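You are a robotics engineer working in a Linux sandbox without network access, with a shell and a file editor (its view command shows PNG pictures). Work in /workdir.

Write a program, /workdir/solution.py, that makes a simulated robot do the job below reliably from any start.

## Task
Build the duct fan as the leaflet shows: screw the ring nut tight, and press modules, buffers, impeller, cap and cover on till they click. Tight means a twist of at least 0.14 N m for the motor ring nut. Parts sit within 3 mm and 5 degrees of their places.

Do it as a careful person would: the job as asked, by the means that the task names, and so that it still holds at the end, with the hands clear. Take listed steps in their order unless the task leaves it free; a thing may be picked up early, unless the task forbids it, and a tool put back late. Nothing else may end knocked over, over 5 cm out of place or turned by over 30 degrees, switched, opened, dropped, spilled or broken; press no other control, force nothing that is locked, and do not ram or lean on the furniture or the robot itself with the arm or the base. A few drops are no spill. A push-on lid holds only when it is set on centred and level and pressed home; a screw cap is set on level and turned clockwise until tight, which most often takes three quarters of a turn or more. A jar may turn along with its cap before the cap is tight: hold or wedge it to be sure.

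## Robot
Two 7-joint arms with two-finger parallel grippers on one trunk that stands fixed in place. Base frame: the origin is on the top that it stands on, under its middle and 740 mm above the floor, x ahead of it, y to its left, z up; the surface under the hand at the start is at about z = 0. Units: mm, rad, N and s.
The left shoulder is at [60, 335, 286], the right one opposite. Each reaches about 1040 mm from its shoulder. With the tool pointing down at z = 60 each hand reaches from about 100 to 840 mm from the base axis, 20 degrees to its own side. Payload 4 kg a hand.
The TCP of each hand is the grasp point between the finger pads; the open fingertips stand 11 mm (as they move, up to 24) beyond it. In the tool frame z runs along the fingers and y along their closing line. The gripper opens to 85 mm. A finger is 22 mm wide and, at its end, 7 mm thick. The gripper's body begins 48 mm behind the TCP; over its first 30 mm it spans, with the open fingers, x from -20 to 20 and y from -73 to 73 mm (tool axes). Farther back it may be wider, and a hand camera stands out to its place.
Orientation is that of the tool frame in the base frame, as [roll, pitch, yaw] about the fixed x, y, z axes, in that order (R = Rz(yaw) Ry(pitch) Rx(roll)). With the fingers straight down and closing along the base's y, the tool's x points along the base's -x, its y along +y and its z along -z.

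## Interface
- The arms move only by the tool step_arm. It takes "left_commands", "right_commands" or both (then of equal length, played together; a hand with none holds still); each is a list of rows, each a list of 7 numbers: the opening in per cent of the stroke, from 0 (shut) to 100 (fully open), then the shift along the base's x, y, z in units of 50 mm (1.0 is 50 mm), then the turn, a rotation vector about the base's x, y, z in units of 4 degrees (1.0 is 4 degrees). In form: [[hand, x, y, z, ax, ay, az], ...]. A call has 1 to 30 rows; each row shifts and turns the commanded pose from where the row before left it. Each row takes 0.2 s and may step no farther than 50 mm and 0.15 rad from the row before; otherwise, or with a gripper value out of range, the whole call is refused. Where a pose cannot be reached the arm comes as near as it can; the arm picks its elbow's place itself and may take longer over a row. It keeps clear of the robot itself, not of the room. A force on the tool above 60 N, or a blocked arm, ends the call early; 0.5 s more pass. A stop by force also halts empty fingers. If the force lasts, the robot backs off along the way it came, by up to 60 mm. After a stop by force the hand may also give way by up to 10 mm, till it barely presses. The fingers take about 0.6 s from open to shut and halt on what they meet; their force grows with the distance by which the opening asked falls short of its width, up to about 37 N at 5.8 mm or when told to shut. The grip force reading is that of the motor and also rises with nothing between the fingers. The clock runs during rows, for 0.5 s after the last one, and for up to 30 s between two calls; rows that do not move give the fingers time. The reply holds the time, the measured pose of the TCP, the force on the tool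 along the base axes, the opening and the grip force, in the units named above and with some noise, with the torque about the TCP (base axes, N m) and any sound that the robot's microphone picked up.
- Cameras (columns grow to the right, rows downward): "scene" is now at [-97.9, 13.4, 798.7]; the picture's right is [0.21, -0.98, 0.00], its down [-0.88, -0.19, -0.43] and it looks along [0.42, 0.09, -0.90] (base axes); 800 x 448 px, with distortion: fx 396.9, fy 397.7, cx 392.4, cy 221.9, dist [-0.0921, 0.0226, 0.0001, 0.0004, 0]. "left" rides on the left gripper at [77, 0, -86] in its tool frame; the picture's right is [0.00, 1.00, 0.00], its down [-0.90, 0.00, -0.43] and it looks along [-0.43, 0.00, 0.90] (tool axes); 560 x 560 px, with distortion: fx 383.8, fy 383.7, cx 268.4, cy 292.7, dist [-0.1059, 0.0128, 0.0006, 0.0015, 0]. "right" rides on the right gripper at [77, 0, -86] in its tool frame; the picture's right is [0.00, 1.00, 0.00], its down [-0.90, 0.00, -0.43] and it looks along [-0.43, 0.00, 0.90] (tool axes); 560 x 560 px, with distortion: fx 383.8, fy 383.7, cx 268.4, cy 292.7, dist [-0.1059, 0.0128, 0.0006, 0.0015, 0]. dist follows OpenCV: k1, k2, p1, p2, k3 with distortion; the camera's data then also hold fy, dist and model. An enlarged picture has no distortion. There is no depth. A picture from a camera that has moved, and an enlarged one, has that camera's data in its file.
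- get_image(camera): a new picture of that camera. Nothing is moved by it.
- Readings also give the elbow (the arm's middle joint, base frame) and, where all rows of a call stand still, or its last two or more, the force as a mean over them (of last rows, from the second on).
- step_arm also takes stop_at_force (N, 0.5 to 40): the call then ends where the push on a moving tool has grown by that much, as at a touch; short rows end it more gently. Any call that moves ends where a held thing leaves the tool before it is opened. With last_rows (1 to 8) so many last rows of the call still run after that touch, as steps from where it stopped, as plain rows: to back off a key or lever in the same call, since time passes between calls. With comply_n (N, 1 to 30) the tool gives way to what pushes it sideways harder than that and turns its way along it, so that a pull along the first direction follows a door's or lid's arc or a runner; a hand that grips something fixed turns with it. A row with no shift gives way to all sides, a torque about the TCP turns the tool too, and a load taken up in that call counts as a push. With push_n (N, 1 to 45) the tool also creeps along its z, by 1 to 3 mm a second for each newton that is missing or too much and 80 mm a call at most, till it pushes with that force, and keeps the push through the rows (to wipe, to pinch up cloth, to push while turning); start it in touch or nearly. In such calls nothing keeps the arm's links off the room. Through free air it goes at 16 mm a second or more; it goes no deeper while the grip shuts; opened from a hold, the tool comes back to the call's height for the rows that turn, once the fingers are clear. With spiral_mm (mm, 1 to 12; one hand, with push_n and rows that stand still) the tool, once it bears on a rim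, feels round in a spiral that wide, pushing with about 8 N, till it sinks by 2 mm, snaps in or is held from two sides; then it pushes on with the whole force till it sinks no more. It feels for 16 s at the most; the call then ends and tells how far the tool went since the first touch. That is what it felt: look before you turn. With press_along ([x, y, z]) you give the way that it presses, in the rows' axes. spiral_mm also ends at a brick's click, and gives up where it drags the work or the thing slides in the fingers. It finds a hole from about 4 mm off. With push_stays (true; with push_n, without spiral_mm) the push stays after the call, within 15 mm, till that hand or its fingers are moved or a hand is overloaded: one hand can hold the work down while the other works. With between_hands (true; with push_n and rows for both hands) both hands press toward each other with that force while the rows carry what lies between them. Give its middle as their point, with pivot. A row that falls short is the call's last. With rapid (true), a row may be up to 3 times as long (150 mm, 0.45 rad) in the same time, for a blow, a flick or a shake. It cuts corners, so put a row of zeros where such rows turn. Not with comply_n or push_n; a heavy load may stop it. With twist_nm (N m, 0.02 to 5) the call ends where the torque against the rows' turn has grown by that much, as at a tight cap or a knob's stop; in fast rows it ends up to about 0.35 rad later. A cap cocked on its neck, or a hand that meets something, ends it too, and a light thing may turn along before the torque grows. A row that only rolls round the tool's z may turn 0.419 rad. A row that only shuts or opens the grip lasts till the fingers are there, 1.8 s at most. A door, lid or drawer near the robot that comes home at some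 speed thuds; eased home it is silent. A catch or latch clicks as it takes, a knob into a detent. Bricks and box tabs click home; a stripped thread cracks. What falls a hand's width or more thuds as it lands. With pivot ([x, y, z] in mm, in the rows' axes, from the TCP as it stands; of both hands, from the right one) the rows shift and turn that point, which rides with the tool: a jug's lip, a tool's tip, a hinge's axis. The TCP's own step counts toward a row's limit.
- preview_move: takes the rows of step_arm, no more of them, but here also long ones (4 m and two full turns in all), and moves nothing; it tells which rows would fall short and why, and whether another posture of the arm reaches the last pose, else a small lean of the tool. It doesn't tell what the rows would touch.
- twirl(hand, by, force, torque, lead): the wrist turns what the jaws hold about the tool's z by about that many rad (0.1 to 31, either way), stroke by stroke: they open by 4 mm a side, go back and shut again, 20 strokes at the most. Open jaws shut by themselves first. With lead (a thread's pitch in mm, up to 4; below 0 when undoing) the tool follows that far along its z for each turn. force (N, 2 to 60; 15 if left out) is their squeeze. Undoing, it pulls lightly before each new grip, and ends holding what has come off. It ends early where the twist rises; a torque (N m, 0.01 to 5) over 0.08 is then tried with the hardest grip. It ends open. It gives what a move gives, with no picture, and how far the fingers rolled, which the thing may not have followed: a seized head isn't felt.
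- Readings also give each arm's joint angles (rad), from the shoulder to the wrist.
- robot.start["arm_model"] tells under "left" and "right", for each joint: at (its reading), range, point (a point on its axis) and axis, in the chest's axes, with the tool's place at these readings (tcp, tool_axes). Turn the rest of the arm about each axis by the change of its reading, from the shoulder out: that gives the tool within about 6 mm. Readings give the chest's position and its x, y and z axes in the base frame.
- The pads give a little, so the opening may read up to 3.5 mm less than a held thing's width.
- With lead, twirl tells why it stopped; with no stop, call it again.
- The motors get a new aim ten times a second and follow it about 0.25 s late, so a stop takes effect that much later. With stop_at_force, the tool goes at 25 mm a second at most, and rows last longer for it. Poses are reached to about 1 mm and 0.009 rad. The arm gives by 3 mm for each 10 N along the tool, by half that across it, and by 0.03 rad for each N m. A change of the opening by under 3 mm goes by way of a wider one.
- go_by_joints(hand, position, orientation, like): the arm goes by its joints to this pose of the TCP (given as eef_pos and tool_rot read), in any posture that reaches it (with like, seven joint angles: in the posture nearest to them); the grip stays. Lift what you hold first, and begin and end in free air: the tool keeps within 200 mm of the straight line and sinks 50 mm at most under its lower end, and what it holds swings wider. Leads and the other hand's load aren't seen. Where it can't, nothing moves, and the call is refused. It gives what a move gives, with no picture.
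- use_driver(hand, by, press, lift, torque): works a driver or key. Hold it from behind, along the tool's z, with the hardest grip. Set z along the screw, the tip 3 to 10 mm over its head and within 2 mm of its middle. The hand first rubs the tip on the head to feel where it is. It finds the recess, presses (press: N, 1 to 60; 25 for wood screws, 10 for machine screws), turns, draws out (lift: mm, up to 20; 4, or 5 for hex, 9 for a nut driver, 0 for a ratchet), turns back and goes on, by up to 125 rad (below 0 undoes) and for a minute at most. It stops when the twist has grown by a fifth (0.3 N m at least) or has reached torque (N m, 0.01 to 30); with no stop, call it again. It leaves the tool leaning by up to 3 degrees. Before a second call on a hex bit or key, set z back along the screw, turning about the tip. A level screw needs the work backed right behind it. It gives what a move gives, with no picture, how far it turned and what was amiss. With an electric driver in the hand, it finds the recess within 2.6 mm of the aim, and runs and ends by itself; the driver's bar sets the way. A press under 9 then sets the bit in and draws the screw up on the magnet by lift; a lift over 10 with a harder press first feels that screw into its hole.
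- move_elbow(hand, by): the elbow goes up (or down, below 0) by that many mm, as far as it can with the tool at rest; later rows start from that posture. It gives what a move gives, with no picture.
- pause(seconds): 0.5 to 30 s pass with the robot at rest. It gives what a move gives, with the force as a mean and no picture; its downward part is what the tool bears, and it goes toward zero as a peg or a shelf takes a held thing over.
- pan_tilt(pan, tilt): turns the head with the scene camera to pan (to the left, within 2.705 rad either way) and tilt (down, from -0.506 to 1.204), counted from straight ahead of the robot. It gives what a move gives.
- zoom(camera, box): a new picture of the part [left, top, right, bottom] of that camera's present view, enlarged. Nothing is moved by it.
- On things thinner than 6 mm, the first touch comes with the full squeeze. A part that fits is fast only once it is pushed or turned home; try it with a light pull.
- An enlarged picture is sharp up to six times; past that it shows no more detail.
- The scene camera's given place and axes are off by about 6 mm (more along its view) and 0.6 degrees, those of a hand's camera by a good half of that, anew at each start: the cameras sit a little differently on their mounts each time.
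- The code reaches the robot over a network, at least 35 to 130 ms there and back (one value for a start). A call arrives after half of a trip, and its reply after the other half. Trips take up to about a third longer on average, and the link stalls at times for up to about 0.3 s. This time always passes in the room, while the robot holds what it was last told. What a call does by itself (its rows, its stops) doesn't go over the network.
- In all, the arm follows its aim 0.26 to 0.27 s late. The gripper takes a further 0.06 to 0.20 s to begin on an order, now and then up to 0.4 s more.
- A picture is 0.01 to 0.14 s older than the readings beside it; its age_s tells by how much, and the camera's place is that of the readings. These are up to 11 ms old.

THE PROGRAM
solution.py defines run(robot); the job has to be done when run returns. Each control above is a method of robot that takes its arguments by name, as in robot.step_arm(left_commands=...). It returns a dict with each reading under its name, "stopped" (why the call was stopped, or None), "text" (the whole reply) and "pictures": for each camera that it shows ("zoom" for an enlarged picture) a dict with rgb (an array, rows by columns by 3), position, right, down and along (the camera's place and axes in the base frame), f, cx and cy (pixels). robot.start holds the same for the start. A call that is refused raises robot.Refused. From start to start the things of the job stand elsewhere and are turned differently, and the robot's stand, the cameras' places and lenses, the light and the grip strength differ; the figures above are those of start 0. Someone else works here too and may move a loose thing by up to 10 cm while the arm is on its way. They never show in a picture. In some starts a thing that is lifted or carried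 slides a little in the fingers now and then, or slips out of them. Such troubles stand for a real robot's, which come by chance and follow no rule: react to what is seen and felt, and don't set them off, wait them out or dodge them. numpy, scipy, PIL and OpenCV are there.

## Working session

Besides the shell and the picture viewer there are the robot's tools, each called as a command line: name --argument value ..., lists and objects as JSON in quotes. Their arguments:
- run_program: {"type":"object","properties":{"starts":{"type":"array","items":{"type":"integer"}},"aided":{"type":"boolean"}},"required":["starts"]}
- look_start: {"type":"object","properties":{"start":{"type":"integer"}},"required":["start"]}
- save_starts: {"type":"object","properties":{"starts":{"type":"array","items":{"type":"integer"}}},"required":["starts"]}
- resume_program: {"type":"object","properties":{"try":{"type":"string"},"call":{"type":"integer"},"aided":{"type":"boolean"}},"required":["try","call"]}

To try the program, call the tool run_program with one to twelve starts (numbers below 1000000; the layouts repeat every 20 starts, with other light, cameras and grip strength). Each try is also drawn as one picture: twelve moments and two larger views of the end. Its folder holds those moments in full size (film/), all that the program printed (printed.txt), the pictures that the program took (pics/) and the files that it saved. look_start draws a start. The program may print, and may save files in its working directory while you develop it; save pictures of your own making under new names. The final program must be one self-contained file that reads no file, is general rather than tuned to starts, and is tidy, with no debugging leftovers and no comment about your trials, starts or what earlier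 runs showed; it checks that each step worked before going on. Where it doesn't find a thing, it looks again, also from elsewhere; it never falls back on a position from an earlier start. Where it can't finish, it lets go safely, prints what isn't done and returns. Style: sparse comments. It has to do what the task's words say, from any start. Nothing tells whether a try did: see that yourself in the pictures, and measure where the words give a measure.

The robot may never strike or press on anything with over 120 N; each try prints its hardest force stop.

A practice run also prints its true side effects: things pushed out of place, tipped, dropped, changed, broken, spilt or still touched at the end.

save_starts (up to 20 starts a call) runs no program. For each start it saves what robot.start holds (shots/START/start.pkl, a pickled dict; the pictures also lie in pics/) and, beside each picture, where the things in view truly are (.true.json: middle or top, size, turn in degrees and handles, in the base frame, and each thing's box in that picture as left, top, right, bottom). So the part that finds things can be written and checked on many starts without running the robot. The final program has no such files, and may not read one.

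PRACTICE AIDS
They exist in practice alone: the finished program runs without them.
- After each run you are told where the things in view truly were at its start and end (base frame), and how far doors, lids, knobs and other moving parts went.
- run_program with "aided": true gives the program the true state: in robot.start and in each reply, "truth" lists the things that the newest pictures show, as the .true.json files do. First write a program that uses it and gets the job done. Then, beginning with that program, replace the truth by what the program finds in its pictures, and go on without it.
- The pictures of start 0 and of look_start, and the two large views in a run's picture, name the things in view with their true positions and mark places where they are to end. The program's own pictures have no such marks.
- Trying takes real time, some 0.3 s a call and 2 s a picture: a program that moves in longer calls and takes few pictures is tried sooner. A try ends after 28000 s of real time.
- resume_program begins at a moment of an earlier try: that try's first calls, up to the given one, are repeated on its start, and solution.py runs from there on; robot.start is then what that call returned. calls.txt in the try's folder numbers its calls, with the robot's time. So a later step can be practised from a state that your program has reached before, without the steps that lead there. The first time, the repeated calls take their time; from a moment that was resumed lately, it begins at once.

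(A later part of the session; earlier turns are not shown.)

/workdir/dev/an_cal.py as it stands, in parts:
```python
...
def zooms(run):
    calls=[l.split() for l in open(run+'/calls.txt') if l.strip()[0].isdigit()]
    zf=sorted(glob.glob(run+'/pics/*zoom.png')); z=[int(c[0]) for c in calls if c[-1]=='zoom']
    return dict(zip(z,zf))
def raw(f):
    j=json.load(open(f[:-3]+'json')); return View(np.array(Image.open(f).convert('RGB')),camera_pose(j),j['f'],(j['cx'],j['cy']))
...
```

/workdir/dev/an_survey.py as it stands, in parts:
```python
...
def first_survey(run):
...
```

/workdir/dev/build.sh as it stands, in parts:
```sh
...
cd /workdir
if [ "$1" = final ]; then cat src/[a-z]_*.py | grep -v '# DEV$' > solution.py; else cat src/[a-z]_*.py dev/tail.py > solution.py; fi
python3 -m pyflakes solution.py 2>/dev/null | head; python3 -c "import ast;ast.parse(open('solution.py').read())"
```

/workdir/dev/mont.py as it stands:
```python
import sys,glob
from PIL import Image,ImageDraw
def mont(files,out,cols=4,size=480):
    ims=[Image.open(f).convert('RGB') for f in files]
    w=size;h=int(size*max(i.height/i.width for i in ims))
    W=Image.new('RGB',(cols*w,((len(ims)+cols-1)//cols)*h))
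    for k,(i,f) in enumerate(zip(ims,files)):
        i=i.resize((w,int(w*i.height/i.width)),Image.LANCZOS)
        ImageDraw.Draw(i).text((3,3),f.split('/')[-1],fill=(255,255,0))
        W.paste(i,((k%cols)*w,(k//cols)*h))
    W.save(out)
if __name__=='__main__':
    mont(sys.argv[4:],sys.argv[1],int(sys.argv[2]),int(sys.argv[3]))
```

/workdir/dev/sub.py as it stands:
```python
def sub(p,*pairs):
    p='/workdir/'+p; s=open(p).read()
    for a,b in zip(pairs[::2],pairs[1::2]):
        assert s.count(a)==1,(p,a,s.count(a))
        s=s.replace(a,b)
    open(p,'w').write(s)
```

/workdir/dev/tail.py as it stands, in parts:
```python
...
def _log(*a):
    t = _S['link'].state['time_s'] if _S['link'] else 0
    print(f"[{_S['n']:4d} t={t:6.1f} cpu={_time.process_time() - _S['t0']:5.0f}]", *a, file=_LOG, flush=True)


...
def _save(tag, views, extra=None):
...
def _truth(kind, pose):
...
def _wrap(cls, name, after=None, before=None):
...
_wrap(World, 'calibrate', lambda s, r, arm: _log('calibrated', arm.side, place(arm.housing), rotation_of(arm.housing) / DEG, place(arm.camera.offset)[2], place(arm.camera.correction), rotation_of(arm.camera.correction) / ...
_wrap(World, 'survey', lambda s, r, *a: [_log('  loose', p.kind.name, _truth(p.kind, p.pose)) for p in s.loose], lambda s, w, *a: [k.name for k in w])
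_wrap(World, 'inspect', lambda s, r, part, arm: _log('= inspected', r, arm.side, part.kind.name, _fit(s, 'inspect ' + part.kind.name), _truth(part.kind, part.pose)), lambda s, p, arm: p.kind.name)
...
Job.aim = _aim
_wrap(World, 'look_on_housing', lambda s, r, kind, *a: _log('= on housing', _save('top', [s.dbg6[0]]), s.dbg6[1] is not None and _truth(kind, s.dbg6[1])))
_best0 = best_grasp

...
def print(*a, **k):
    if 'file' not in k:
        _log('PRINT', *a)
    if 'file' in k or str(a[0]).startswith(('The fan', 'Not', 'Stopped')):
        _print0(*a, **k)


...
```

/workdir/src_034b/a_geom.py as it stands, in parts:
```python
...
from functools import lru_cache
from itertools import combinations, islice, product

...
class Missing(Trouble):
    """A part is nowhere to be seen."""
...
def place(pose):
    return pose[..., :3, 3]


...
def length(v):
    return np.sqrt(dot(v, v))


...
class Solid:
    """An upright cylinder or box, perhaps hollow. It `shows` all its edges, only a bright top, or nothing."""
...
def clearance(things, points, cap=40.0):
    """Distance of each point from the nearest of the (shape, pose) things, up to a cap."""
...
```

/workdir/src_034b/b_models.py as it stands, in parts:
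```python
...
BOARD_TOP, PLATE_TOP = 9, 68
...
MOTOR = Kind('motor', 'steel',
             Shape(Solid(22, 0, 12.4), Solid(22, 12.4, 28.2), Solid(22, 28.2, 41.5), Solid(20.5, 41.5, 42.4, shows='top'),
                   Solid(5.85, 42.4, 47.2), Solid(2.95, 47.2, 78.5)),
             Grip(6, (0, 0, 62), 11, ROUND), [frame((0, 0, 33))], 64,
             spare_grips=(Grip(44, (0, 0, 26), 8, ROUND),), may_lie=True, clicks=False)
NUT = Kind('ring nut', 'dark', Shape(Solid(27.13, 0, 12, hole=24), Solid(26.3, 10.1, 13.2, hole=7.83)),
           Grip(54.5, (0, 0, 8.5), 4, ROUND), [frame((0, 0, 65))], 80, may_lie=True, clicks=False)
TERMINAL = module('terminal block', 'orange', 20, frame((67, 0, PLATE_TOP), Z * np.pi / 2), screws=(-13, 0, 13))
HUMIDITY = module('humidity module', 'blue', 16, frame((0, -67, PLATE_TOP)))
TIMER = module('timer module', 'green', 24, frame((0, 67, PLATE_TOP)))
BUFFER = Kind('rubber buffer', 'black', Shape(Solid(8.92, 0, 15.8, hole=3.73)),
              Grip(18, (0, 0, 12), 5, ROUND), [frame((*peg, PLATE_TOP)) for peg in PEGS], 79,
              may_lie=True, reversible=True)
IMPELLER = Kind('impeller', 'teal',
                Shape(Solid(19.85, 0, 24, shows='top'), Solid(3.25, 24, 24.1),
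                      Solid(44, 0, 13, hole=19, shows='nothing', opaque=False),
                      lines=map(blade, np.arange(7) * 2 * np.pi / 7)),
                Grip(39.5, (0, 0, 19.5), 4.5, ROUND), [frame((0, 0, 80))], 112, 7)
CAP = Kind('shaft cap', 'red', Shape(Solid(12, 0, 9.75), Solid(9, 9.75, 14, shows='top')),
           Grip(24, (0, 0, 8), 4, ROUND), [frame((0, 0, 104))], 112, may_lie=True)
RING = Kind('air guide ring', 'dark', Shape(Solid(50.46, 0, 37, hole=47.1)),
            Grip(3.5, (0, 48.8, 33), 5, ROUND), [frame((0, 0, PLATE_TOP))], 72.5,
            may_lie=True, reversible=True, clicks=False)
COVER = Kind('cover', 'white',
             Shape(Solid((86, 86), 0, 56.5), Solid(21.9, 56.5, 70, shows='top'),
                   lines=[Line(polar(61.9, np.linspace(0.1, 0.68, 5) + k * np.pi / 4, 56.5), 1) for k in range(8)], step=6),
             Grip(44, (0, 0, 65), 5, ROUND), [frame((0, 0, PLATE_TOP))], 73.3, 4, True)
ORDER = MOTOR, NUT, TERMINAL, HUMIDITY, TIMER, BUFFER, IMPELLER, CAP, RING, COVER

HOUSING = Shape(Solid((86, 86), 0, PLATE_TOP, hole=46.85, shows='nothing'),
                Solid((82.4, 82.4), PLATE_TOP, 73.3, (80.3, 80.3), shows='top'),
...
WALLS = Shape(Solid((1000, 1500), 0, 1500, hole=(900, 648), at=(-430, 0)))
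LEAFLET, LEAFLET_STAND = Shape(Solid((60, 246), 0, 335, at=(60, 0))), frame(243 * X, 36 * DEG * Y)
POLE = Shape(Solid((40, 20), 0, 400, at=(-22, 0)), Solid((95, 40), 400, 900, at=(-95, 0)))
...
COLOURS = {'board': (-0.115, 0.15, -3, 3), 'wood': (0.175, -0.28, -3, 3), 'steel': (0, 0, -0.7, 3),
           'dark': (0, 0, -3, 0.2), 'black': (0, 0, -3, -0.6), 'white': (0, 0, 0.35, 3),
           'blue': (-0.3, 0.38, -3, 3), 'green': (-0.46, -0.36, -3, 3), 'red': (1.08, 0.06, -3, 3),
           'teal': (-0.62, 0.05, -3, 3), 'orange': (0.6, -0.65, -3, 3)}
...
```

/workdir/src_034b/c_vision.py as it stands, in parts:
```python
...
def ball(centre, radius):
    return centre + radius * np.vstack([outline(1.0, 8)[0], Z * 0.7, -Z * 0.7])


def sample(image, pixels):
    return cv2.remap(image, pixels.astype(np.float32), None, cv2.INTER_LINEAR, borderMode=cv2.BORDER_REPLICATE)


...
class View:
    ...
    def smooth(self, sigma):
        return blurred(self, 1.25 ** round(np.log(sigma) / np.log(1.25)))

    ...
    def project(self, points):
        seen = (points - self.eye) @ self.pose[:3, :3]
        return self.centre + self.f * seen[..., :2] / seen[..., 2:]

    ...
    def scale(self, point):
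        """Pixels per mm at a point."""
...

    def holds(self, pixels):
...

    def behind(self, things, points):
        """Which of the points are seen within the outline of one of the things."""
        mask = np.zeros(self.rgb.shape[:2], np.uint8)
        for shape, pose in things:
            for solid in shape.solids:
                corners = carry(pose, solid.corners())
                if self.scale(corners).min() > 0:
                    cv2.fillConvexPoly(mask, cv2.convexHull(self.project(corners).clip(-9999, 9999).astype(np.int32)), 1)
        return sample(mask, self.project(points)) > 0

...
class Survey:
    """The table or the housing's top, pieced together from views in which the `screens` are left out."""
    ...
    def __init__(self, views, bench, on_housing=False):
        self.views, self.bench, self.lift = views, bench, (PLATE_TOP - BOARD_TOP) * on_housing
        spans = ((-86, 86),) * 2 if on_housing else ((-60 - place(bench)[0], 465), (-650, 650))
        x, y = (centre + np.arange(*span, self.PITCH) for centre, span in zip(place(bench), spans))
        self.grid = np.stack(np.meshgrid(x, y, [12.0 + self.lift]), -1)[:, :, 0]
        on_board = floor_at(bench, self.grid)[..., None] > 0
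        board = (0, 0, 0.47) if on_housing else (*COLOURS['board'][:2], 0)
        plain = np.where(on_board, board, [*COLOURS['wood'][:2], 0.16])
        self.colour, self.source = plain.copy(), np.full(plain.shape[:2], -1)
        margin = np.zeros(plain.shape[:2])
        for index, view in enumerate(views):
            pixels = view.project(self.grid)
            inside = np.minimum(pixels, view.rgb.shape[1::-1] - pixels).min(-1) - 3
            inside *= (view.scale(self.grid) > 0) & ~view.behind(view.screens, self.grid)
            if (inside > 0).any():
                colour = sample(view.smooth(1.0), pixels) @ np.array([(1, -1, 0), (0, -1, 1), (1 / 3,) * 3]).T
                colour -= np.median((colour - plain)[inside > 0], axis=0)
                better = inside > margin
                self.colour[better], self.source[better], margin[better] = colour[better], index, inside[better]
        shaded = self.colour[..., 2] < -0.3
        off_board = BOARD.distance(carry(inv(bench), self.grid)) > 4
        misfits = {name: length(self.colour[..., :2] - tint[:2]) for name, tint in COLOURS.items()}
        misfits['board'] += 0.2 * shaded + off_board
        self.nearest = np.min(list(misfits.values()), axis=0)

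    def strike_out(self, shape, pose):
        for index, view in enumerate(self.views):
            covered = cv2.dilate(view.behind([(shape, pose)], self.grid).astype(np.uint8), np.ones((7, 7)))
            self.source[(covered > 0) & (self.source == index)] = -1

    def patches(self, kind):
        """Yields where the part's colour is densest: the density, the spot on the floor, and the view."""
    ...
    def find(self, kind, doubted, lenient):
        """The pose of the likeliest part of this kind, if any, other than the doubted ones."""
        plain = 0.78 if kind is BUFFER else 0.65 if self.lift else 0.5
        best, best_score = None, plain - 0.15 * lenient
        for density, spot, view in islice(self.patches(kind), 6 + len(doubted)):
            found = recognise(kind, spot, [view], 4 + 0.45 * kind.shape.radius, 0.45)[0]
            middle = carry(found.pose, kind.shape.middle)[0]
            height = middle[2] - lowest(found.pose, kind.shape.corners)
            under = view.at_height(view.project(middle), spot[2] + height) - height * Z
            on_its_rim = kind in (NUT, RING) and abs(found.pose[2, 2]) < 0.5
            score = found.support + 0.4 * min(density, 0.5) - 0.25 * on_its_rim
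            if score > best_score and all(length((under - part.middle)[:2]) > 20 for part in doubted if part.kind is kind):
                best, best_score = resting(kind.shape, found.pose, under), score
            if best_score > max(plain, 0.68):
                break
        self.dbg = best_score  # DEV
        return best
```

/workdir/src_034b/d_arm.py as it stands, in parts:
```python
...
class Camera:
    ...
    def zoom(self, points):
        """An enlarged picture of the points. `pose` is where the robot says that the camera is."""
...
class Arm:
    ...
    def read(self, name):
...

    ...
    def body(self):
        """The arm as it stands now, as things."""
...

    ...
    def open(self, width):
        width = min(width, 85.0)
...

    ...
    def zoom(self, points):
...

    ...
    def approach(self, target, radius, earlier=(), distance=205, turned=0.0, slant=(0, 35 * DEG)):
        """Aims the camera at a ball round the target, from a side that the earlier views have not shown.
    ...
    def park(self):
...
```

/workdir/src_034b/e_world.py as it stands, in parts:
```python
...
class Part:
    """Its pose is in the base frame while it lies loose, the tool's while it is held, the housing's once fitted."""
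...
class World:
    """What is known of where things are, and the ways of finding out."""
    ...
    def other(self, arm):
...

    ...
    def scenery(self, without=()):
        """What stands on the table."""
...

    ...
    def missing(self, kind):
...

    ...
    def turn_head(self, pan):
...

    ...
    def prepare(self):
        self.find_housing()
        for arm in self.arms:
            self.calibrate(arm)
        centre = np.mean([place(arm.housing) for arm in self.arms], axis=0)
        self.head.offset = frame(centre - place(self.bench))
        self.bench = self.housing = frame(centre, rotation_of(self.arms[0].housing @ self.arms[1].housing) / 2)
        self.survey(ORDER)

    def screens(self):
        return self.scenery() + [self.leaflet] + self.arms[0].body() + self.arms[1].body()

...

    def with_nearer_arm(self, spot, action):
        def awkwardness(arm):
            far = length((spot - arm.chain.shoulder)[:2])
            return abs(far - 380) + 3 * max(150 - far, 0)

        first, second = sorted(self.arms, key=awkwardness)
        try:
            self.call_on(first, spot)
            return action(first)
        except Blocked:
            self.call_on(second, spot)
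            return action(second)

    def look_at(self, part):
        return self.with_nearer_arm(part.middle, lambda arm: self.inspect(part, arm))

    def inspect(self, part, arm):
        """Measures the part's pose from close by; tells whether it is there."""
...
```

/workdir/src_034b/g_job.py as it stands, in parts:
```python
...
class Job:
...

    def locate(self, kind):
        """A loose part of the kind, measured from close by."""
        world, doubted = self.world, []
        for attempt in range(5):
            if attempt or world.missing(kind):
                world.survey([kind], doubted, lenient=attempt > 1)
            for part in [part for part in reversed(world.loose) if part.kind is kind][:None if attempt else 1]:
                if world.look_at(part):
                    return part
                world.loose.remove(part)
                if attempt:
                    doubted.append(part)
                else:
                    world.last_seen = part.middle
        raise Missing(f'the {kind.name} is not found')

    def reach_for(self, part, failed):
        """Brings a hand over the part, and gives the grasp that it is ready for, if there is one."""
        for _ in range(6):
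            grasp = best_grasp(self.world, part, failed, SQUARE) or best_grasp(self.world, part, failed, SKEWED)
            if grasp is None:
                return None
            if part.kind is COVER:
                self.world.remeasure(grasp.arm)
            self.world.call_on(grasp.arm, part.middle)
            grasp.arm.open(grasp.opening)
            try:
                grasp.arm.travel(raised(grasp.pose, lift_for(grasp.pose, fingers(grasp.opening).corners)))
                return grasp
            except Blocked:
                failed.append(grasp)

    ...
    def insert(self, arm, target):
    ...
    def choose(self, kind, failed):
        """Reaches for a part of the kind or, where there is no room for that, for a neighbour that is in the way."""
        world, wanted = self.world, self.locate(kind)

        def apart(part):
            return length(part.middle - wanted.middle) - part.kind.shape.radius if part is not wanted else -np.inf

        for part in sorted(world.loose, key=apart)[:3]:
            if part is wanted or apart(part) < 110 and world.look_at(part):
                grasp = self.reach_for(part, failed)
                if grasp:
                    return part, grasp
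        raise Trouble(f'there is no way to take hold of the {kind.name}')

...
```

View /tmp/m.png

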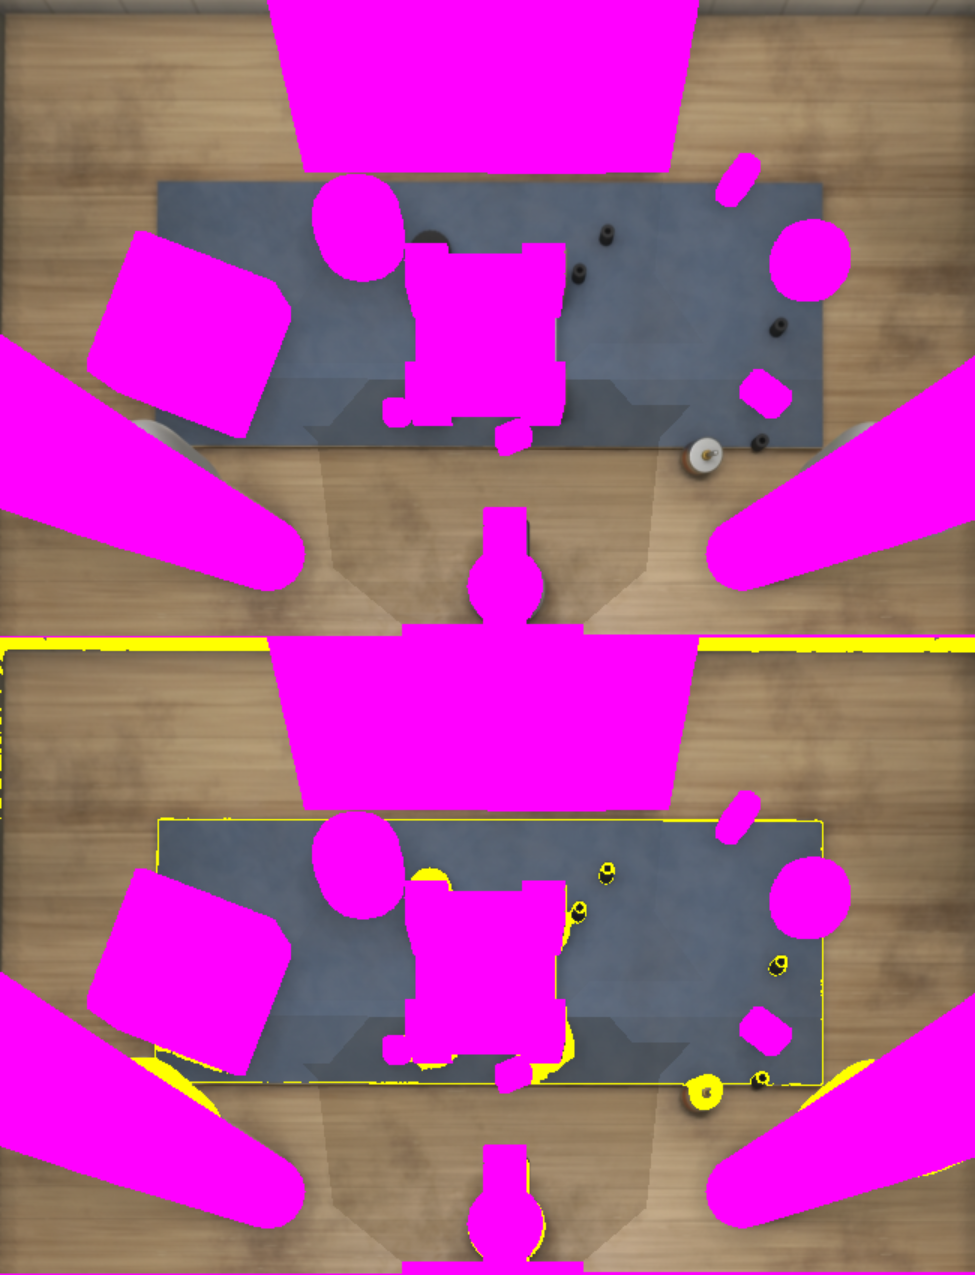

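```bash
cd /workdir; export OMP_NUM_THREADS=1; cat > /tmp/s2.py <<'E'
import sys; sys.path.insert(0,'/workdir/dev')
from an_survey import *
for run in sys.argv[1:]:
    w,T,views=first_survey(run)
    h=place(w.bench); out=[]
    for v,y in (views[3],-420),(views[5],420):
        xs=np.arange(380,520,2.); pts=np.c_[h[0]+xs,0*xs+h[1]+y,0*xs]
        px=v.project(pts); c=sample(v.smooth(1.5),px[None])[0]; rb=c[:,0]-c[:,2]
        out.append(xs[np.argmin(np.diff(rb)*v.holds(px)[1:])])
    for v,s in (views[3],-1),(views[5],1):
        ys=np.arange(600,720,2.); pts=np.c_[h[0]+300+0*ys,s*ys+h[1],0*ys]
        px=v.project(pts); c=sample(v.smooth(1.5),px[None])[0]; rb=c[:,0]-c[:,1]
        out.append(ys[np.argmin(np.diff(rb)*v.holds(px)[1:])])
    print(run,h,out)
E
timeout 500 python3 /tmp/s2.py runs/035_* ; cd runs/035_start41; grep -E 'zoom|go_by|pan_tilt' log.txt | awk -F'[][ ]+' '($2>=476 && $2<=582) || ($2>=45 && $2<=58)' | grep -v scene | cut -c1-130
```

```text
runs/035_start103 [325. 225.   0.] [np.float64(462.0), np.float64(458.0), np.float64(688.0), np.float64(658.0)]
runs/035_start105 [275. -25.   0.] [np.float64(480.0), np.float64(482.0), np.float64(680.0), np.float64(658.0)]
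runs/035_start106 [325.  25.   0.] [np.float64(466.0), np.float64(466.0), np.float64(672.0), np.float64(662.0)]
runs/035_start107 [325. 125.   0.] [np.float64(466.0), np.float64(466.0), np.float64(666.0), np.float64(676.0)]
runs/035_start113 [325.  25.   0.] [np.float64(456.0), np.float64(458.0), np.float64(664.0), np.float64(654.0)]
runs/035_start41 [325.  25.   0.] [np.float64(460.0), np.float64(458.0), np.float64(664.0), np.float64(650.0)]
runs/035_start60 [325. 125.   0.] [np.float64(488.0), np.float64(490.0), np.float64(686.0), np.float64(664.0)]
runs/035_start71 [325.  25.   0.] [np.float64(474.0), np.float64(466.0), np.float64(662.0), np.float64(668.0)]
[  45 t= 105.7 cpu=   19]     zoom {'camera': 'right', 'box': [247, 96, 450, 299]}
[  46 t= 111.7 cpu=   20]     go_by_joints right {'hand': 'right', 'position': '[ 370. -404.  390.]'} -> pos [ 369.8 -404.3  389.8
[  47 t= 112.8 cpu=   20]     pan_tilt {'pan': 0.0, 'tilt': 1.15}
[  55 t= 127.5 cpu=   31]     go_by_joints right {'hand': 'right', 'position': '[ 509. -120.  227.]'} -> pos [ 509.  -121.3  227.1
[  57 t= 128.7 cpu=   31]     zoom {'camera': 'right', 'box': [0, 0, 462, 462]}
[  58 t= 137.8 cpu=   37]     go_by_joints right {'hand': 'right', 'position': '[532. -91. 132.]'} -> pos [532.  -92.  132.3] F [-
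[ 476 t=1032.5 cpu=  157]     zoom {'camera': 'right', 'box': [229, 261, 322, 355]}
[ 477 t=1036.4 cpu=  157]     go_by_joints right {'hand': 'right', 'position': '[ 370. -404.  390.]'} -> pos [ 369.6 -404.1  390.8
[ 478 t=1039.3 cpu=  157]     go_by_joints left {'hand': 'left', 'position': '[498. 151. 133.]'} -> pos [498.1 150.5 132.3] F [-0.
[ 480 t=1040.4 cpu=  157]     zoom {'camera': 'left', 'box': [222, 145, 329, 252]}
[ 481 t=1044.1 cpu=  157]     go_by_joints left {'hand': 'left', 'position': '[502. 117. 137.]'} -> pos [501.8 116.8 136.9] F [-0.
[ 483 t=1045.2 cpu=  157]     zoom {'camera': 'left', 'box': [222, 143, 331, 252]}
[ 485 t=1051.4 cpu=  158]     go_by_joints left {'hand': 'left', 'position': '[357. 456. 390.]'} -> pos [356.3 455.6 389.8] F [-0.
[ 486 t=1052.5 cpu=  158]     pan_tilt {'pan': 0.0, 'tilt': 1.15}
[ 494 t=1058.9 cpu=  160]     go_by_joints left {'hand': 'left', 'position': '[357.  78. 299.]'} -> pos [357.3  77.4 299. ] F [-0.
[ 496 t=1060.0 cpu=  160]     zoom {'camera': 'left', 'box': [193, 38, 486, 331]}
[ 497 t=1063.2 cpu=  162]     go_by_joints left {'hand': 'left', 'position': '[498. 116. 229.]'} -> pos [498.3 115.9 228.1] F [-0.
[ 499 t=1064.3 cpu=  162]     zoom {'camera': 'left', 'box': [85, 0, 560, 475]}
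[ 500 t=1068.5 cpu=  163]     go_by_joints left {'hand': 'left', 'position': '[174. -95. 125.]'} -> pos [173.  -95.  125.5] F [0.6
[ 502 t=1069.6 cpu=  163]     zoom {'camera': 'left', 'box': [220, 142, 332, 254]}
[ 503 t=1074.1 cpu=  163]     go_by_joints left {'hand': 'left', 'position': '[ 178. -128.  130.]'} -> pos [ 177.1 -127.9  129.2] 
[ 505 t=1075.2 cpu=  163]     zoom {'camera': 'left', 'box': [220, 139, 333, 252]}
[ 507 t=1081.8 cpu=  164]     go_by_joints left {'hand': 'left', 'position': '[357. 456. 390.]'} -> pos [356.4 455.1 390.2] F [0.5
[ 508 t=1082.9 cpu=  164]     pan_tilt {'pan': 0.0, 'tilt': 1.15}
[ 516 t=1089.2 cpu=  166]     go_by_joints left {'hand': 'left', 'position': '[357.  78. 299.]'} -> pos [355.9  77.7 298.4] F [-0.
[ 518 t=1090.3 cpu=  166]     zoom {'camera': 'left', 'box': [193, 38, 486, 332]}
[ 519 t=1094.3 cpu=  168]     go_by_joints left {'hand': 'left', 'position': '[336.  29. 193.]'} -> pos [335.7  28.7 192.7] F [-1.
[ 521 t=1095.4 cpu=  168]     zoom {'camera': 'left', 'box': [219, 142, 331, 254]}
[ 522 t=1097.8 cpu=  168]     go_by_joints left {'hand': 'left', 'position': '[327.  46. 186.]'} -> pos [326.9  45.9 185.7] F [-0.
[ 524 t=1099.0 cpu=  168]     zoom {'camera': 'left', 'box': [222, 142, 335, 255]}
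[ 525 t=1103.2 cpu=  170]     go_by_joints left {'hand': 'left', 'position': '[410. -41. 154.]'} -> pos [409.5 -40.9 153.8] F [ 0.
[ 527 t=1104.3 cpu=  170]     zoom {'camera': 'left', 'box': [357, 141, 470, 254]}
[ 528 t=1106.8 cpu=  170]     go_by_joints left {'hand': 'left', 'position': '[497.   7. 165.]'} -> pos [498.1   7.3 164.7] F [0.4
[ 530 t=1107.9 cpu=  170]     zoom {'camera': 'left', 'box': [364, 154, 457, 248]}
[ 531 t=1114.2 cpu=  172]     go_by_joints left {'hand': 'left', 'position': '[357. 456. 390.]'} -> pos [356.4 455.7 390.1] F [-0.
[ 532 t=1115.3 cpu=  172]     pan_tilt {'pan': 0.0, 'tilt': 1.15}
[ 540 t=1121.5 cpu=  174]     go_by_joints left {'hand': 'left', 'position': '[357.  78. 299.]'} -> pos [356.5  77.6 298.8] F [ 0.
[ 542 t=1122.6 cpu=  174]     zoom {'camera': 'left', 'box': [193, 41, 486, 333]}
[ 543 t=1126.4 cpu=  176]     go_by_joints left {'hand': 'left', 'position': '[498. 116. 229.]'} -> pos [498.2 116.3 227.8] F [-1.
[ 545 t=1127.5 cpu=  176]     zoom {'camera': 'left', 'box': [84, 0, 560, 476]}
[ 546 t=1131.5 cpu=  177]     go_by_joints left {'hand': 'left', 'position': '[ 149. -117.  125.]'} -> pos [ 148.3 -117.5  125.3] 
[ 548 t=1132.6 cpu=  177]     zoom {'camera': 'left', 'box': [220, 143, 332, 255]}
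[ 549 t=1137.1 cpu=  177]     go_by_joints left {'hand': 'left', 'position': '[ 153. -150.  130.]'} -> pos [ 152.9 -150.1  129.4] 
[ 551 t=1138.2 cpu=  177]     zoom {'camera': 'left', 'box': [221, 139, 334, 252]}
[ 553 t=1144.9 cpu=  178]     go_by_joints left {'hand': 'left', 'position': '[357. 456. 390.]'} -> pos [356.8 455.5 390.4] F [-0.
[ 554 t=1146.0 cpu=  178]     pan_tilt {'pan': 0.0, 'tilt': 1.15}
[ 562 t=1152.0 cpu=  180]     go_by_joints left {'hand': 'left', 'position': '[357.  78. 299.]'} -> pos [356.8  77.8 298.9] F [-0.
[ 564 t=1153.1 cpu=  180]     zoom {'camera': 'left', 'box': [193, 39, 486, 332]}
[ 565 t=1157.2 cpu=  182]     go_by_joints left {'hand': 'left', 'position': '[498. 116. 229.]'} -> pos [498.3 116.2 228.1] F [0.3
[ 567 t=1158.3 cpu=  182]     zoom {'camera': 'left', 'box': [85, 0, 560, 475]}
[ 568 t=1162.8 cpu=  184]     go_by_joints left {'hand': 'left', 'position': '[357. 456. 390.]'} -> pos [356.4 455.5 390. ] F [ 0.
[ 569 t=1165.7 cpu=  184]     go_by_joints right {'hand': 'right', 'position': '[528. -28. 132.]'} -> pos [528.1 -28.2 131.3] F [-
[ 571 t=1166.8 cpu=  184]     zoom {'camera': 'right', 'box': [216, 147, 329, 260]}
[ 572 t=1171.2 cpu=  184]     go_by_joints right {'hand': 'right', 'position': '[544.   2. 136.]'} -> pos [544.6   1.3 136.2] F [ 
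[ 574 t=1172.3 cpu=  184]     zoom {'camera': 'right', 'box': [216, 145, 329, 258]}
[ 575 t=1177.3 cpu=  185]     go_by_joints right {'hand': 'right', 'position': '[ 567. -129.  131.]'} -> pos [ 567.9 -129.3  131.1
[ 577 t=1178.3 cpu=  185]     zoom {'camera': 'right', 'box': [89, 161, 182, 254]}
[ 578 t=1182.3 cpu=  185]     go_by_joints right {'hand': 'right', 'position': '[484. 136. 131.]'} -> pos [484.9 136.9 131. ] F [-
[ 580 t=1183.4 cpu=  185]     zoom {'camera': 'right', 'box': [363, 162, 457, 255]}
[ 582 t=1189.8 cpu=  186]     go_by_joints right {'hand': 'right', 'position': '[ 370. -404.  390.]'} -> pos [ 369.8 -403.8  390.4
```

```bash
cd /workdir; export OMP_NUM_THREADS=1; cat > /tmp/s3.py <<'E'
import sys; sys.path.insert(0,'/workdir/dev')
from an_survey import *
for run in sys.argv[1:]:
    w,T,views=first_survey(run)
    for v in views: v.screens=w.screens()
    s=Survey(views,w.bench)
    print(run,[np.percentile(v.scale(s.grid)[s.source==i],[0,50,100]).round(2) for i,v in enumerate(views)])
zs=zooms('runs/035_start41')
for n,p in (499,(168,-126,10)),(545,(144,-149,10)),(567,(550,-4,18)),(57,(550,-8,18)):
    v=raw(zs[n]); print(n,v.scale(np.array(p,float)),v.project(np.array(p,float)),zs[n])
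E
timeout 500 python3 /tmp/s3.py runs/035_start103 runs/035_start105;  cd runs/035_start41; python3 ../../dev/mont.py /tmp/m.png 2 900 d076*.jpg d078*.jpg d080*.jpg d082*.jpg d084*.jpg d079*.jpg
```

```text
runs/035_start103 [array([1.19, 1.27, 1.41]), array([1.19, 1.28, 1.41]), array([1.13, 1.29, 1.35]), array([0.92, 1.03, 1.14]), array([0.92, 1.03, 1.14]), array([0.87, 0.96, 1.08])]
runs/035_start105 [array([1.14, 1.28, 1.37]), array([1.23, 1.34, 1.45]), array([1.16, 1.27, 1.38]), array([0.99, 1.09, 1.2 ]), array([1.05, 1.19, 1.27]), array([1.  , 1.1 , 1.21])]
499 0.9241159465487 [475.71 540.13] runs/035_start41/pics/545_zoom.png
545 0.8996600946404985 [492.26 550.03] runs/035_start41/pics/591_zoom.png
567 1.474481366755786 [375.17 175.14] runs/035_start41/pics/613_zoom.png
57 1.5325770715518063 [184.87 171.08] runs/035_start41/pics/072_zoom.png
```

View /tmp/m.png

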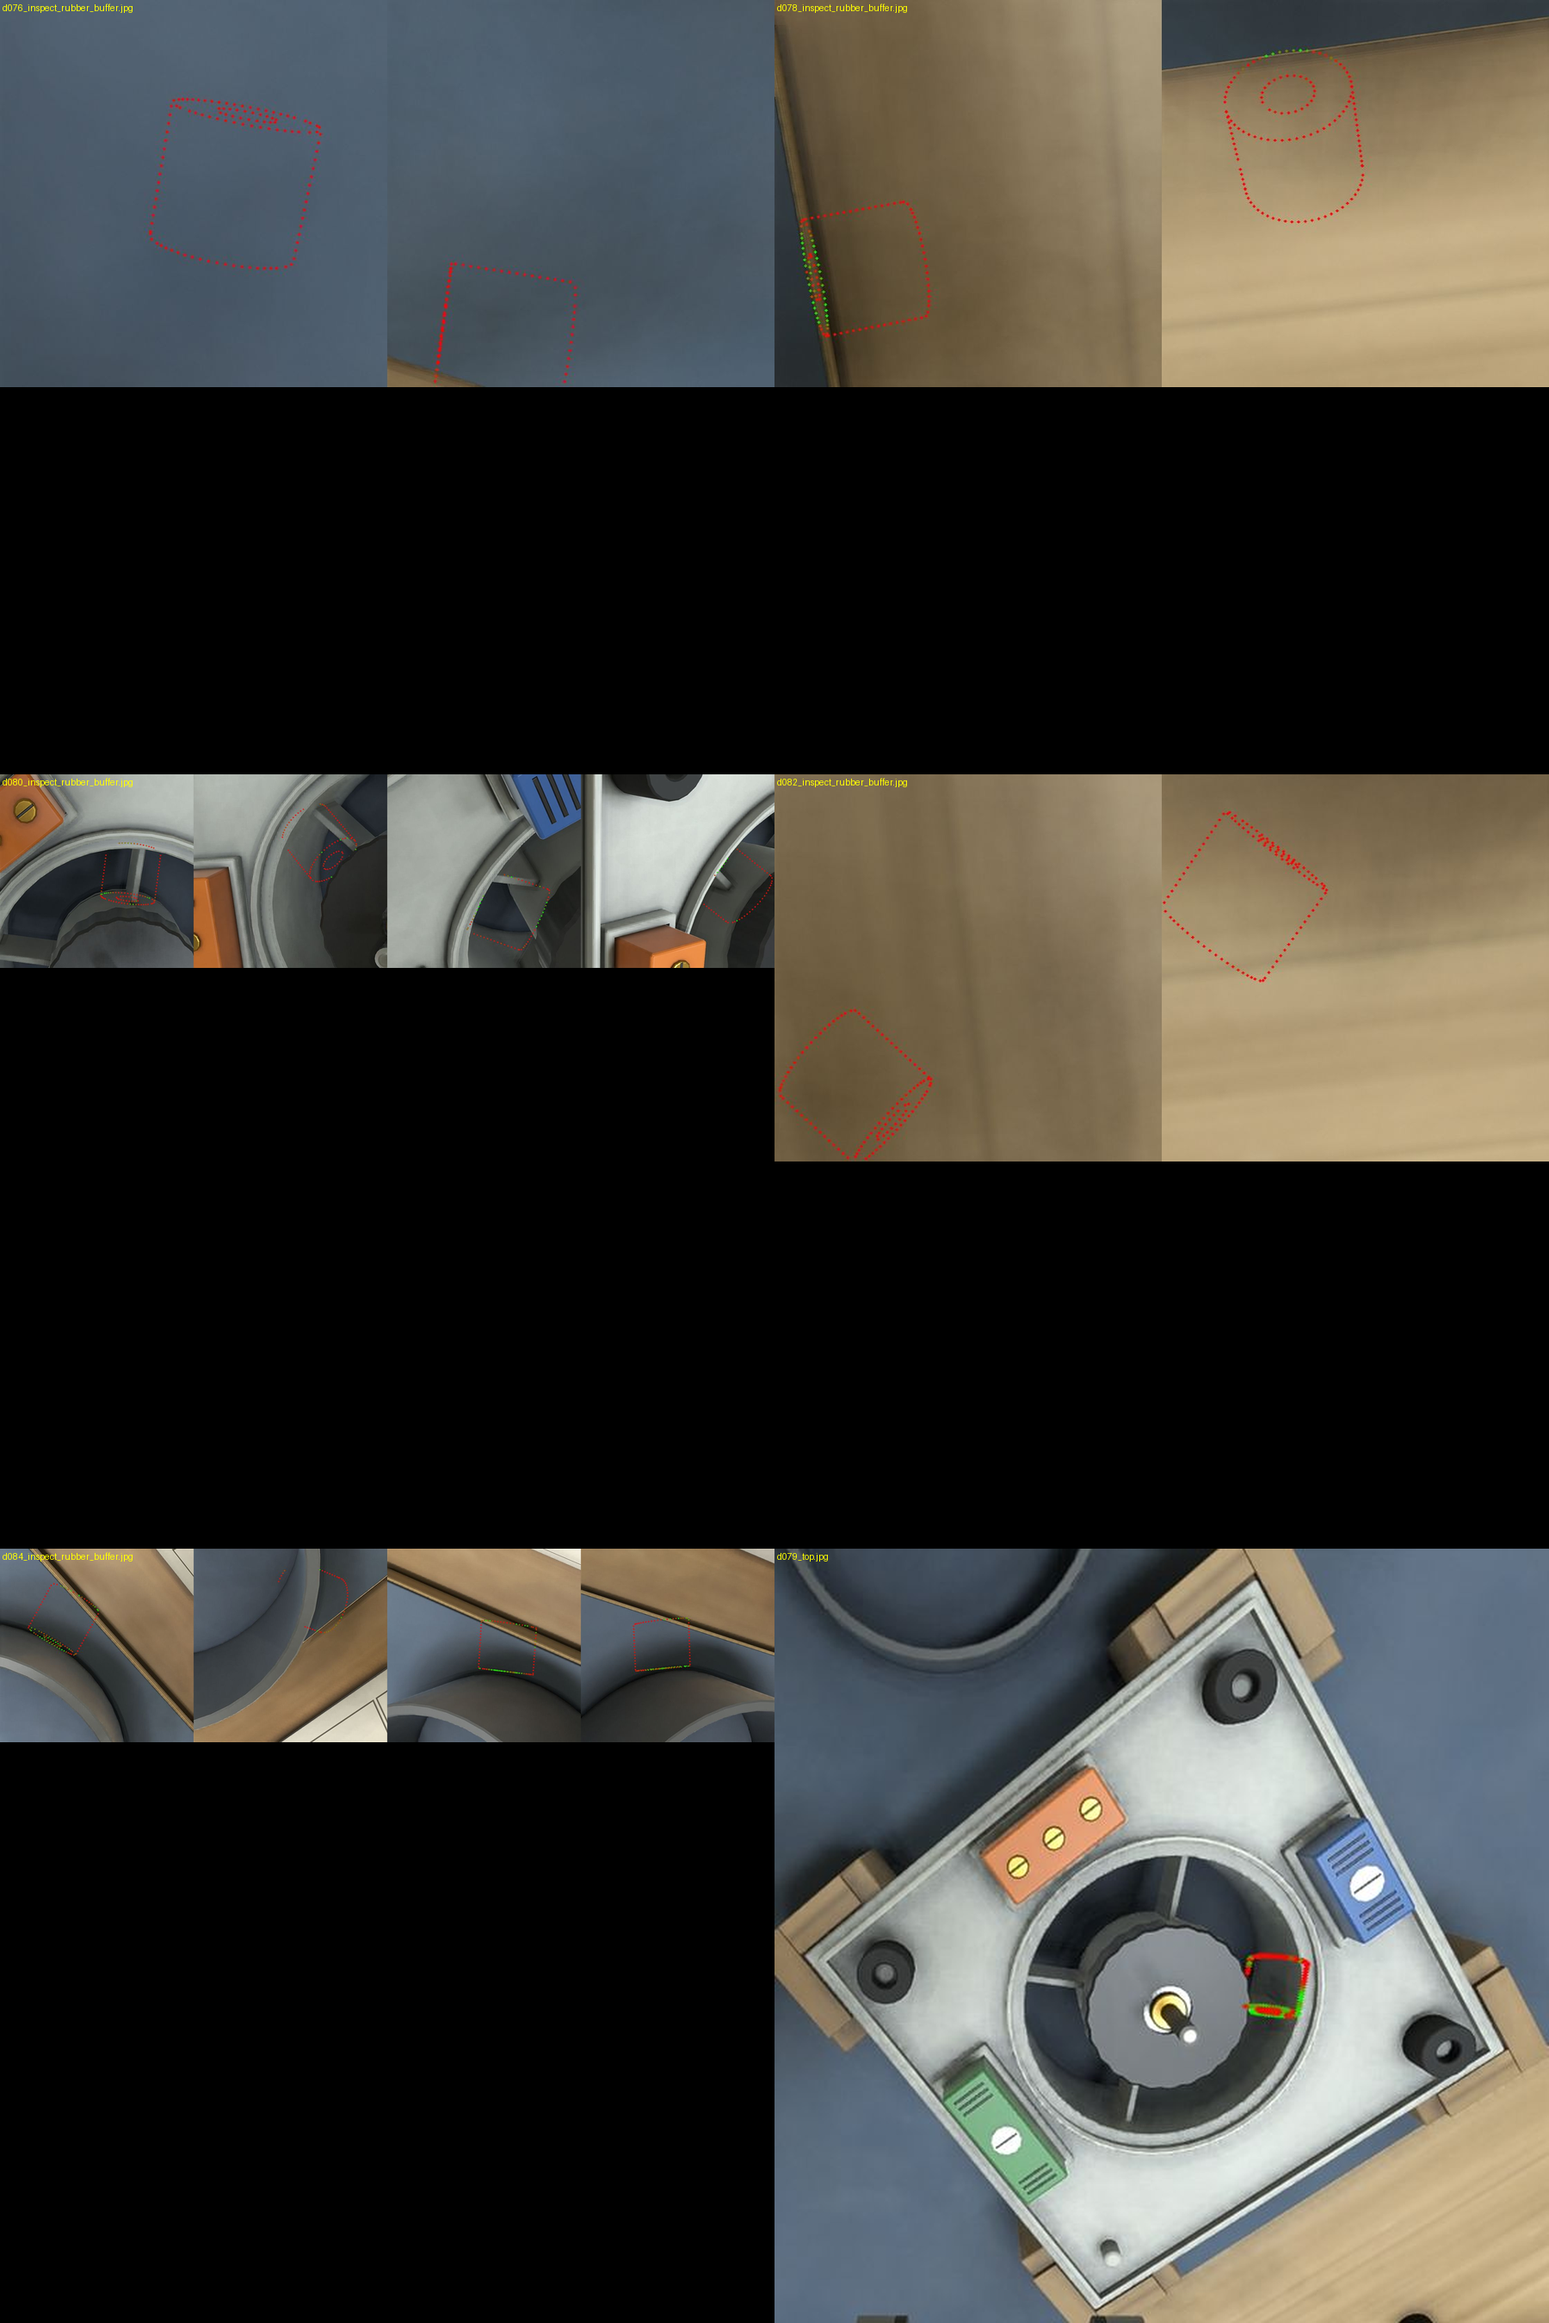

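```bash
cd /workdir; cat > /tmp/ed.py <<'E'
import sys,re; sys.path.insert(0,'dev')
from sub import sub
s=open('src/e_world.py').read()
a=s.index('    def screens(self):'); b=s.index('    def with_nearer_arm')
new='''    def survey_table(self, views):
        for view in views:
            view.screens = self.scenery() + [self.leaflet] + self.arms[0].body() + self.arms[1].body()
        return Survey(views, self.bench)

    def survey_housing(self, kind):
        top = place(self.housing) + PLATE_TOP * Z
        view = self.with_nearer_arm(top, lambda arm: arm.approach(top, 100, slant=(0, 0.3)).zoom(ball(top, 125)))
        view.screens += [(part.kind.shape, self.housing @ part.pose) for part in self.fitted
                         if COLOURS[part.kind.colour][:2] == COLOURS[kind.colour][:2]]
        return Survey([view], self.bench, on_housing=True)

    def collect(self, survey, kinds, doubted=(), lenient=False):
        """Adds the missing parts of the kinds that the survey shows."""
        for kind in kinds:
            for _ in range(self.missing(kind)):
                pose = survey.find(kind, doubted, lenient)
                if pose is None:
                    break
                self.loose.append(Part(kind, pose))
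                survey.strike_out(kind.shape, pose)

    def overview(self, doubted=()):
        """Finds the loose parts anew from the head. Those that it does not see are taken to be where they were."""
        for arm in self.arms:
            arm.park()
        self.turn_head(0.0)
        far, aside = place(self.bench)[:2] + [450, 0]
        tiles = [np.array([(x, aside + left + y, 0) for x in span for y in (-230, 230)])
                 for span in ((-40, 310), (270, far)) for left in (-440, 0, 440)]
        earlier, self.loose = self.loose, []
        survey = self.survey_table([self.head.zoom(tile) for tile in tiles])
        self.collect(survey, PLAINEST_FIRST, doubted)
        for part in earlier:
            if self.missing(part.kind) and all(length(part.middle - other.middle) > 25 for other in self.loose):
                self.loose.insert(0, part)
        return survey

    def close_looks(self, overview, kinds, count):
        """While a part of the kinds is missing, yields the hands' surveys of the places likeliest to hide it."""
        grid = overview.grid
        likely = np.exp(-(length(grid - place(self.bench)) / 420) ** 2) * (grid[..., 0] > 20)
        if self.last_seen is not None:
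            likely += 2 * np.exp(-(length((grid - self.last_seen)[..., :2]) / 150) ** 2)
            if self.missing(kinds[0]) and length((self.last_seen - place(self.housing))[:2]) < 250:
                yield self.survey_housing(kinds[0])
        solid = [self.leaflet, *self.scenery(), self.arms[0].body()[0], self.arms[1].body()[0]]
        likely *= np.where(overview.source < 0, 1, 0.05) * (clearance(solid, grid, 5.0) > 4)
        likely *= length((grid - place(self.bench))[..., :2]) > 86
        for _ in range(count):
            if not any(map(self.missing, kinds)):
                return
            spot = grid.reshape(-1, 3)[np.argmax(cv2.GaussianBlur(likely, (0, 0), 15) * (likely > 0))]
            likely *= np.where(length(grid - spot) < 40, 0.2, 1)
            try:
                view = self.with_nearer_arm(spot, lambda arm: arm.approach(spot, 45, (), 330).zoom(ball(spot, 200)))
            except Blocked:
                continue
            survey = self.survey_table([view])
            yield survey
            likely *= np.where(survey.source < 0, 1, 0.02)

    def candidates(self, kind):
        """Yields what seems to be a loose part of the kind; the search goes on from where it was if that is not so."""
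        def known():
            return [part for part in reversed(self.loose) if part.kind is kind]

        doubted = []
        if not self.missing(kind):
            part = known()[0]
            yield part
            self.last_seen = part.middle
        for lenient, count in (False, 10), (True, 18):
            overview = self.overview(doubted)
            for survey in chain([overview], self.close_looks(overview, [kind], count)):
                for _ in range(3):
                    self.collect(survey, [kind], doubted, lenient)
                    if self.missing(kind):
                        break
                    doubted.append(known()[0])
                    yield doubted[-1]
            yield from known()

    def locate(self, kind):
        """A loose part of the kind, measured from close by."""
        for part in self.candidates(kind):
            if self.confirm(part):
                return part
        raise Missing(f'the {kind.name} is not found')

'''
s=s[:a]+new+s[b:]
open('src/e_world.py','w').write(s)
sub('src/e_world.py','''        self.survey(ORDER)
''','''        for survey in self.close_looks(self.overview(), ORDER, 10):
            self.collect(survey, PLAINEST_FIRST)
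''','''    def look_at(self, part):
        return self.with_nearer_arm(part.middle, lambda arm: self.inspect(part, arm))
''','''    def confirm(self, part):
        """Tells whether a close look shows the part, and forgets it if not."""
        if self.with_nearer_arm(part.middle, lambda arm: self.inspect(part, arm)):
            return True
        self.loose.remove(part)
        return False
''')
s=open('src/g_job.py').read()
a=s.index('    def locate(self'); b=s.index('    def reach_for')
open('src/g_job.py','w').write(s[:a]+s[b:])
sub('src/g_job.py','self.world, self.locate(kind)','self.world, self.world.locate(kind)','world.look_at(part)','world.confirm(part)')
sub('src/a_geom.py','import combinations, islice','import chain, combinations, islice')
sub('src/b_models.py','''ORDER = MOTOR, NUT, TERMINAL, HUMIDITY, TIMER, BUFFER, IMPELLER, CAP, RING, COVER
''','''ORDER = MOTOR, NUT, TERMINAL, HUMIDITY, TIMER, BUFFER, IMPELLER, CAP, RING, COVER
PLAINEST_FIRST = IMPELLER, TERMINAL, HUMIDITY, TIMER, CAP, COVER, RING, NUT, MOTOR, BUFFER
''','Solid((60, 246), 0, 335, at=(60, 0))','Solid((90, 246), 0, 335, at=(90, 0))')
sub('src/c_vision.py','((-60 - place(bench)[0], 465), (-650, 650))','((-60 - place(bench)[0], 440), (-634, 634))',
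'''        return sample(mask, self.project(points)) > 0''','''        return sample(cv2.dilate(mask, np.ones((7, 7))), self.project(points)) > 0''',
'''covered = cv2.dilate(view.behind([(shape, pose)], self.grid).astype(np.uint8), np.ones((7, 7)))''','''covered = cv2.dilate(view.behind([(shape, pose)], self.grid).astype(np.uint8), np.ones((5, 5)))''',
'islice(self.patches(kind), 6 + len(doubted))','islice(self.patches(kind), 9 + len(doubted))')
sub('dev/tail.py',"""_wrap(World, 'survey', lambda s, r, *a: [_log('  loose', p.kind.name, _truth(p.kind, p.pose)) for p in s.loose], lambda s, w, *a: [k.name for k in w])""",
"""_wrap(World, 'overview')
_collect0 = World.collect


def _collect(self, survey, *a, **k):
    before = list(self.loose)
    _collect0(self, survey, *a, **k)
    _log('COLLECT', len(survey.views), 'on housing' if survey.lift else '', a[2:], [k.name for k in ORDER if self.missing(k)])
    [_log('  loose', p.kind.name, _truth(p.kind, p.pose)) for p in self.loose if p not in before]


World.collect = _collect""",
"""_wrap(World, 'look_on_housing', lambda s, r, kind, *a: _log('= on housing', _save('top', [s.dbg6[0]]), s.dbg6[1] is not None and _truth(kind, s.dbg6[1])))
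""","")
E
python3 /tmp/ed.py; grep -n 'chain' src/*.py | grep -v '\.chain' | head; dev/build.sh; export OMP_NUM_THREADS=1; timeout 560 python3 dev/an_survey.py runs/035_*
```

```text
src/a_geom.py:8:from itertools import chain, combinations, islice, product
src/e_world.py:207:            for survey in chain([overview], self.close_looks(overview, [kind], count)):Traceback (most recent call last):
  File "/workdir/dev/an_survey.py", line 22, in <module>
    for v in views: v.screens=w.screens()
                              ^^^^^^^^^
AttributeError: 'World' object has no attribute 'screens'
```

```bash
cd /workdir; export OMP_NUM_THREADS=1; python3 - <<'E'
import sys; sys.path.insert(0,'dev')
from sub import sub
sub('dev/an_survey.py','''    for v in views: v.screens=w.screens()
    s=Survey(views,w.bench); out=[]''','''    s=w.survey_table(views); out=[]''')
E
grep -n 'survey\|look_at\|locate' dev/plan_all.py; (timeout 560 python3 dev/an_survey.py runs/035_start{41,60,71,113} > /tmp/a.txt &  timeout 560 python3 dev/an_survey.py runs/035_start{103,105,106,107}; wait; cat /tmp/a.txt)
```

```text
27:    w.remeasure=lambda arm: None; w.look_at=lambda p: True
28:    j.locate=lambda kind: [p for p in w.loose if p.kind is kind][-1]
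37:                p=j.locate(kind)
41:            m0=j.locate(kind).middle
59:                    if 'no way' in str(e) and note.count('no way')>1: w.loose.remove(j.locate(kind)); break
60:            else: note+='!!FAIL'; w.loose.remove(j.locate(kind))
035_start103 imp 0.95 ter 0.93 hum 0.66 sha 0.88 cov 0.89 air 0.90 air!GHOST 0.47 rin 0.84 rin!GHOST 0.51 mot 0.80 mot!GHOST 0.54 b 1.00 b 1.00 b 1.03 b 0.85
035_start105 imp 0.92 ter 0.94 hum 0.63 tim 0.93 sha 0.84 cov 0.97 air 0.93 rin 0.79 rin!GHOST 0.52 mot 0.79 mot!GHOST 0.51 b 0.96 b 0.89 b 0.92 b 0.95
035_start106 imp 0.92 ter 0.86 hum 0.85 tim 0.74 sha 0.86 cov 0.83 air 1.02 air!GHOST 0.49 rin 0.80 rin!GHOST 0.52 mot 0.77 b 0.98 b 0.90 b 0.97 b 0.94
035_start107 imp 0.98 ter 0.93 ter!GHOST 0.50 hum 0.87 tim 1.00 sha 0.85 cov 0.91 air 1.01 air!GHOST 0.44 rin 0.66 rin!GHOST 0.49 mot 0.76 mot!GHOST 0.48 b 1.00 b 0.95 b 1.02 b 1.03
035_start41 imp 0.94 ter 0.93 hum 0.91 tim 0.78 sha 0.89 cov 0.94 air 0.95 air!GHOST 0.43 rin 0.84 rin!GHOST 0.56 mot 0.79 b 0.92 b 1.00 b 0.99
035_start60 imp 0.96 ter 0.94 tim 0.75 sha 0.87 cov 0.93 air 0.95 air!GHOST 0.38 rin 0.65 rin!GHOST 0.61 mot 0.75 mot!GHOST 0.75 b 1.00 b 1.02 b 0.98 b 0.98 b!GHOST 0.98
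035_start71 imp 0.91 ter 0.86 hum 0.72 tim 0.88 sha 0.84 cov 0.99 air 0.98 air!GHOST 0.37 rin 0.81 rin!GHOST 0.40 mot 0.75 b 0.96 b 0.94 b 0.88 b 0.90
035_start113 imp 0.92 ter 0.84 hum 0.85 tim 0.97 sha 0.93 cov 1.00 air 0.97 rin 0.45 mot 0.68 mot!GHOST 0.52 b 0.97 b 0.99 b 0.98 b 1.00
```

```bash
cd /workdir; sed -i 's/w.look_at=/w.confirm=/; s/j\.locate/w.locate/g' dev/plan_all.py; python3 - <<'E'
import sys; sys.path.insert(0,'dev')
from sub import sub
sub('src/c_vision.py',"0.65 if self.lift else 0.5\n","0.65 if self.lift else 0.57\n","plain - 0.15 * lenient","plain - 0.18 * lenient")
E
dev/build.sh; rm -rf runs/0[0-2]*_start*/pics runs/0[0-2]*_start*/film; du -sh runs
```

```text
2.0G	runs
```

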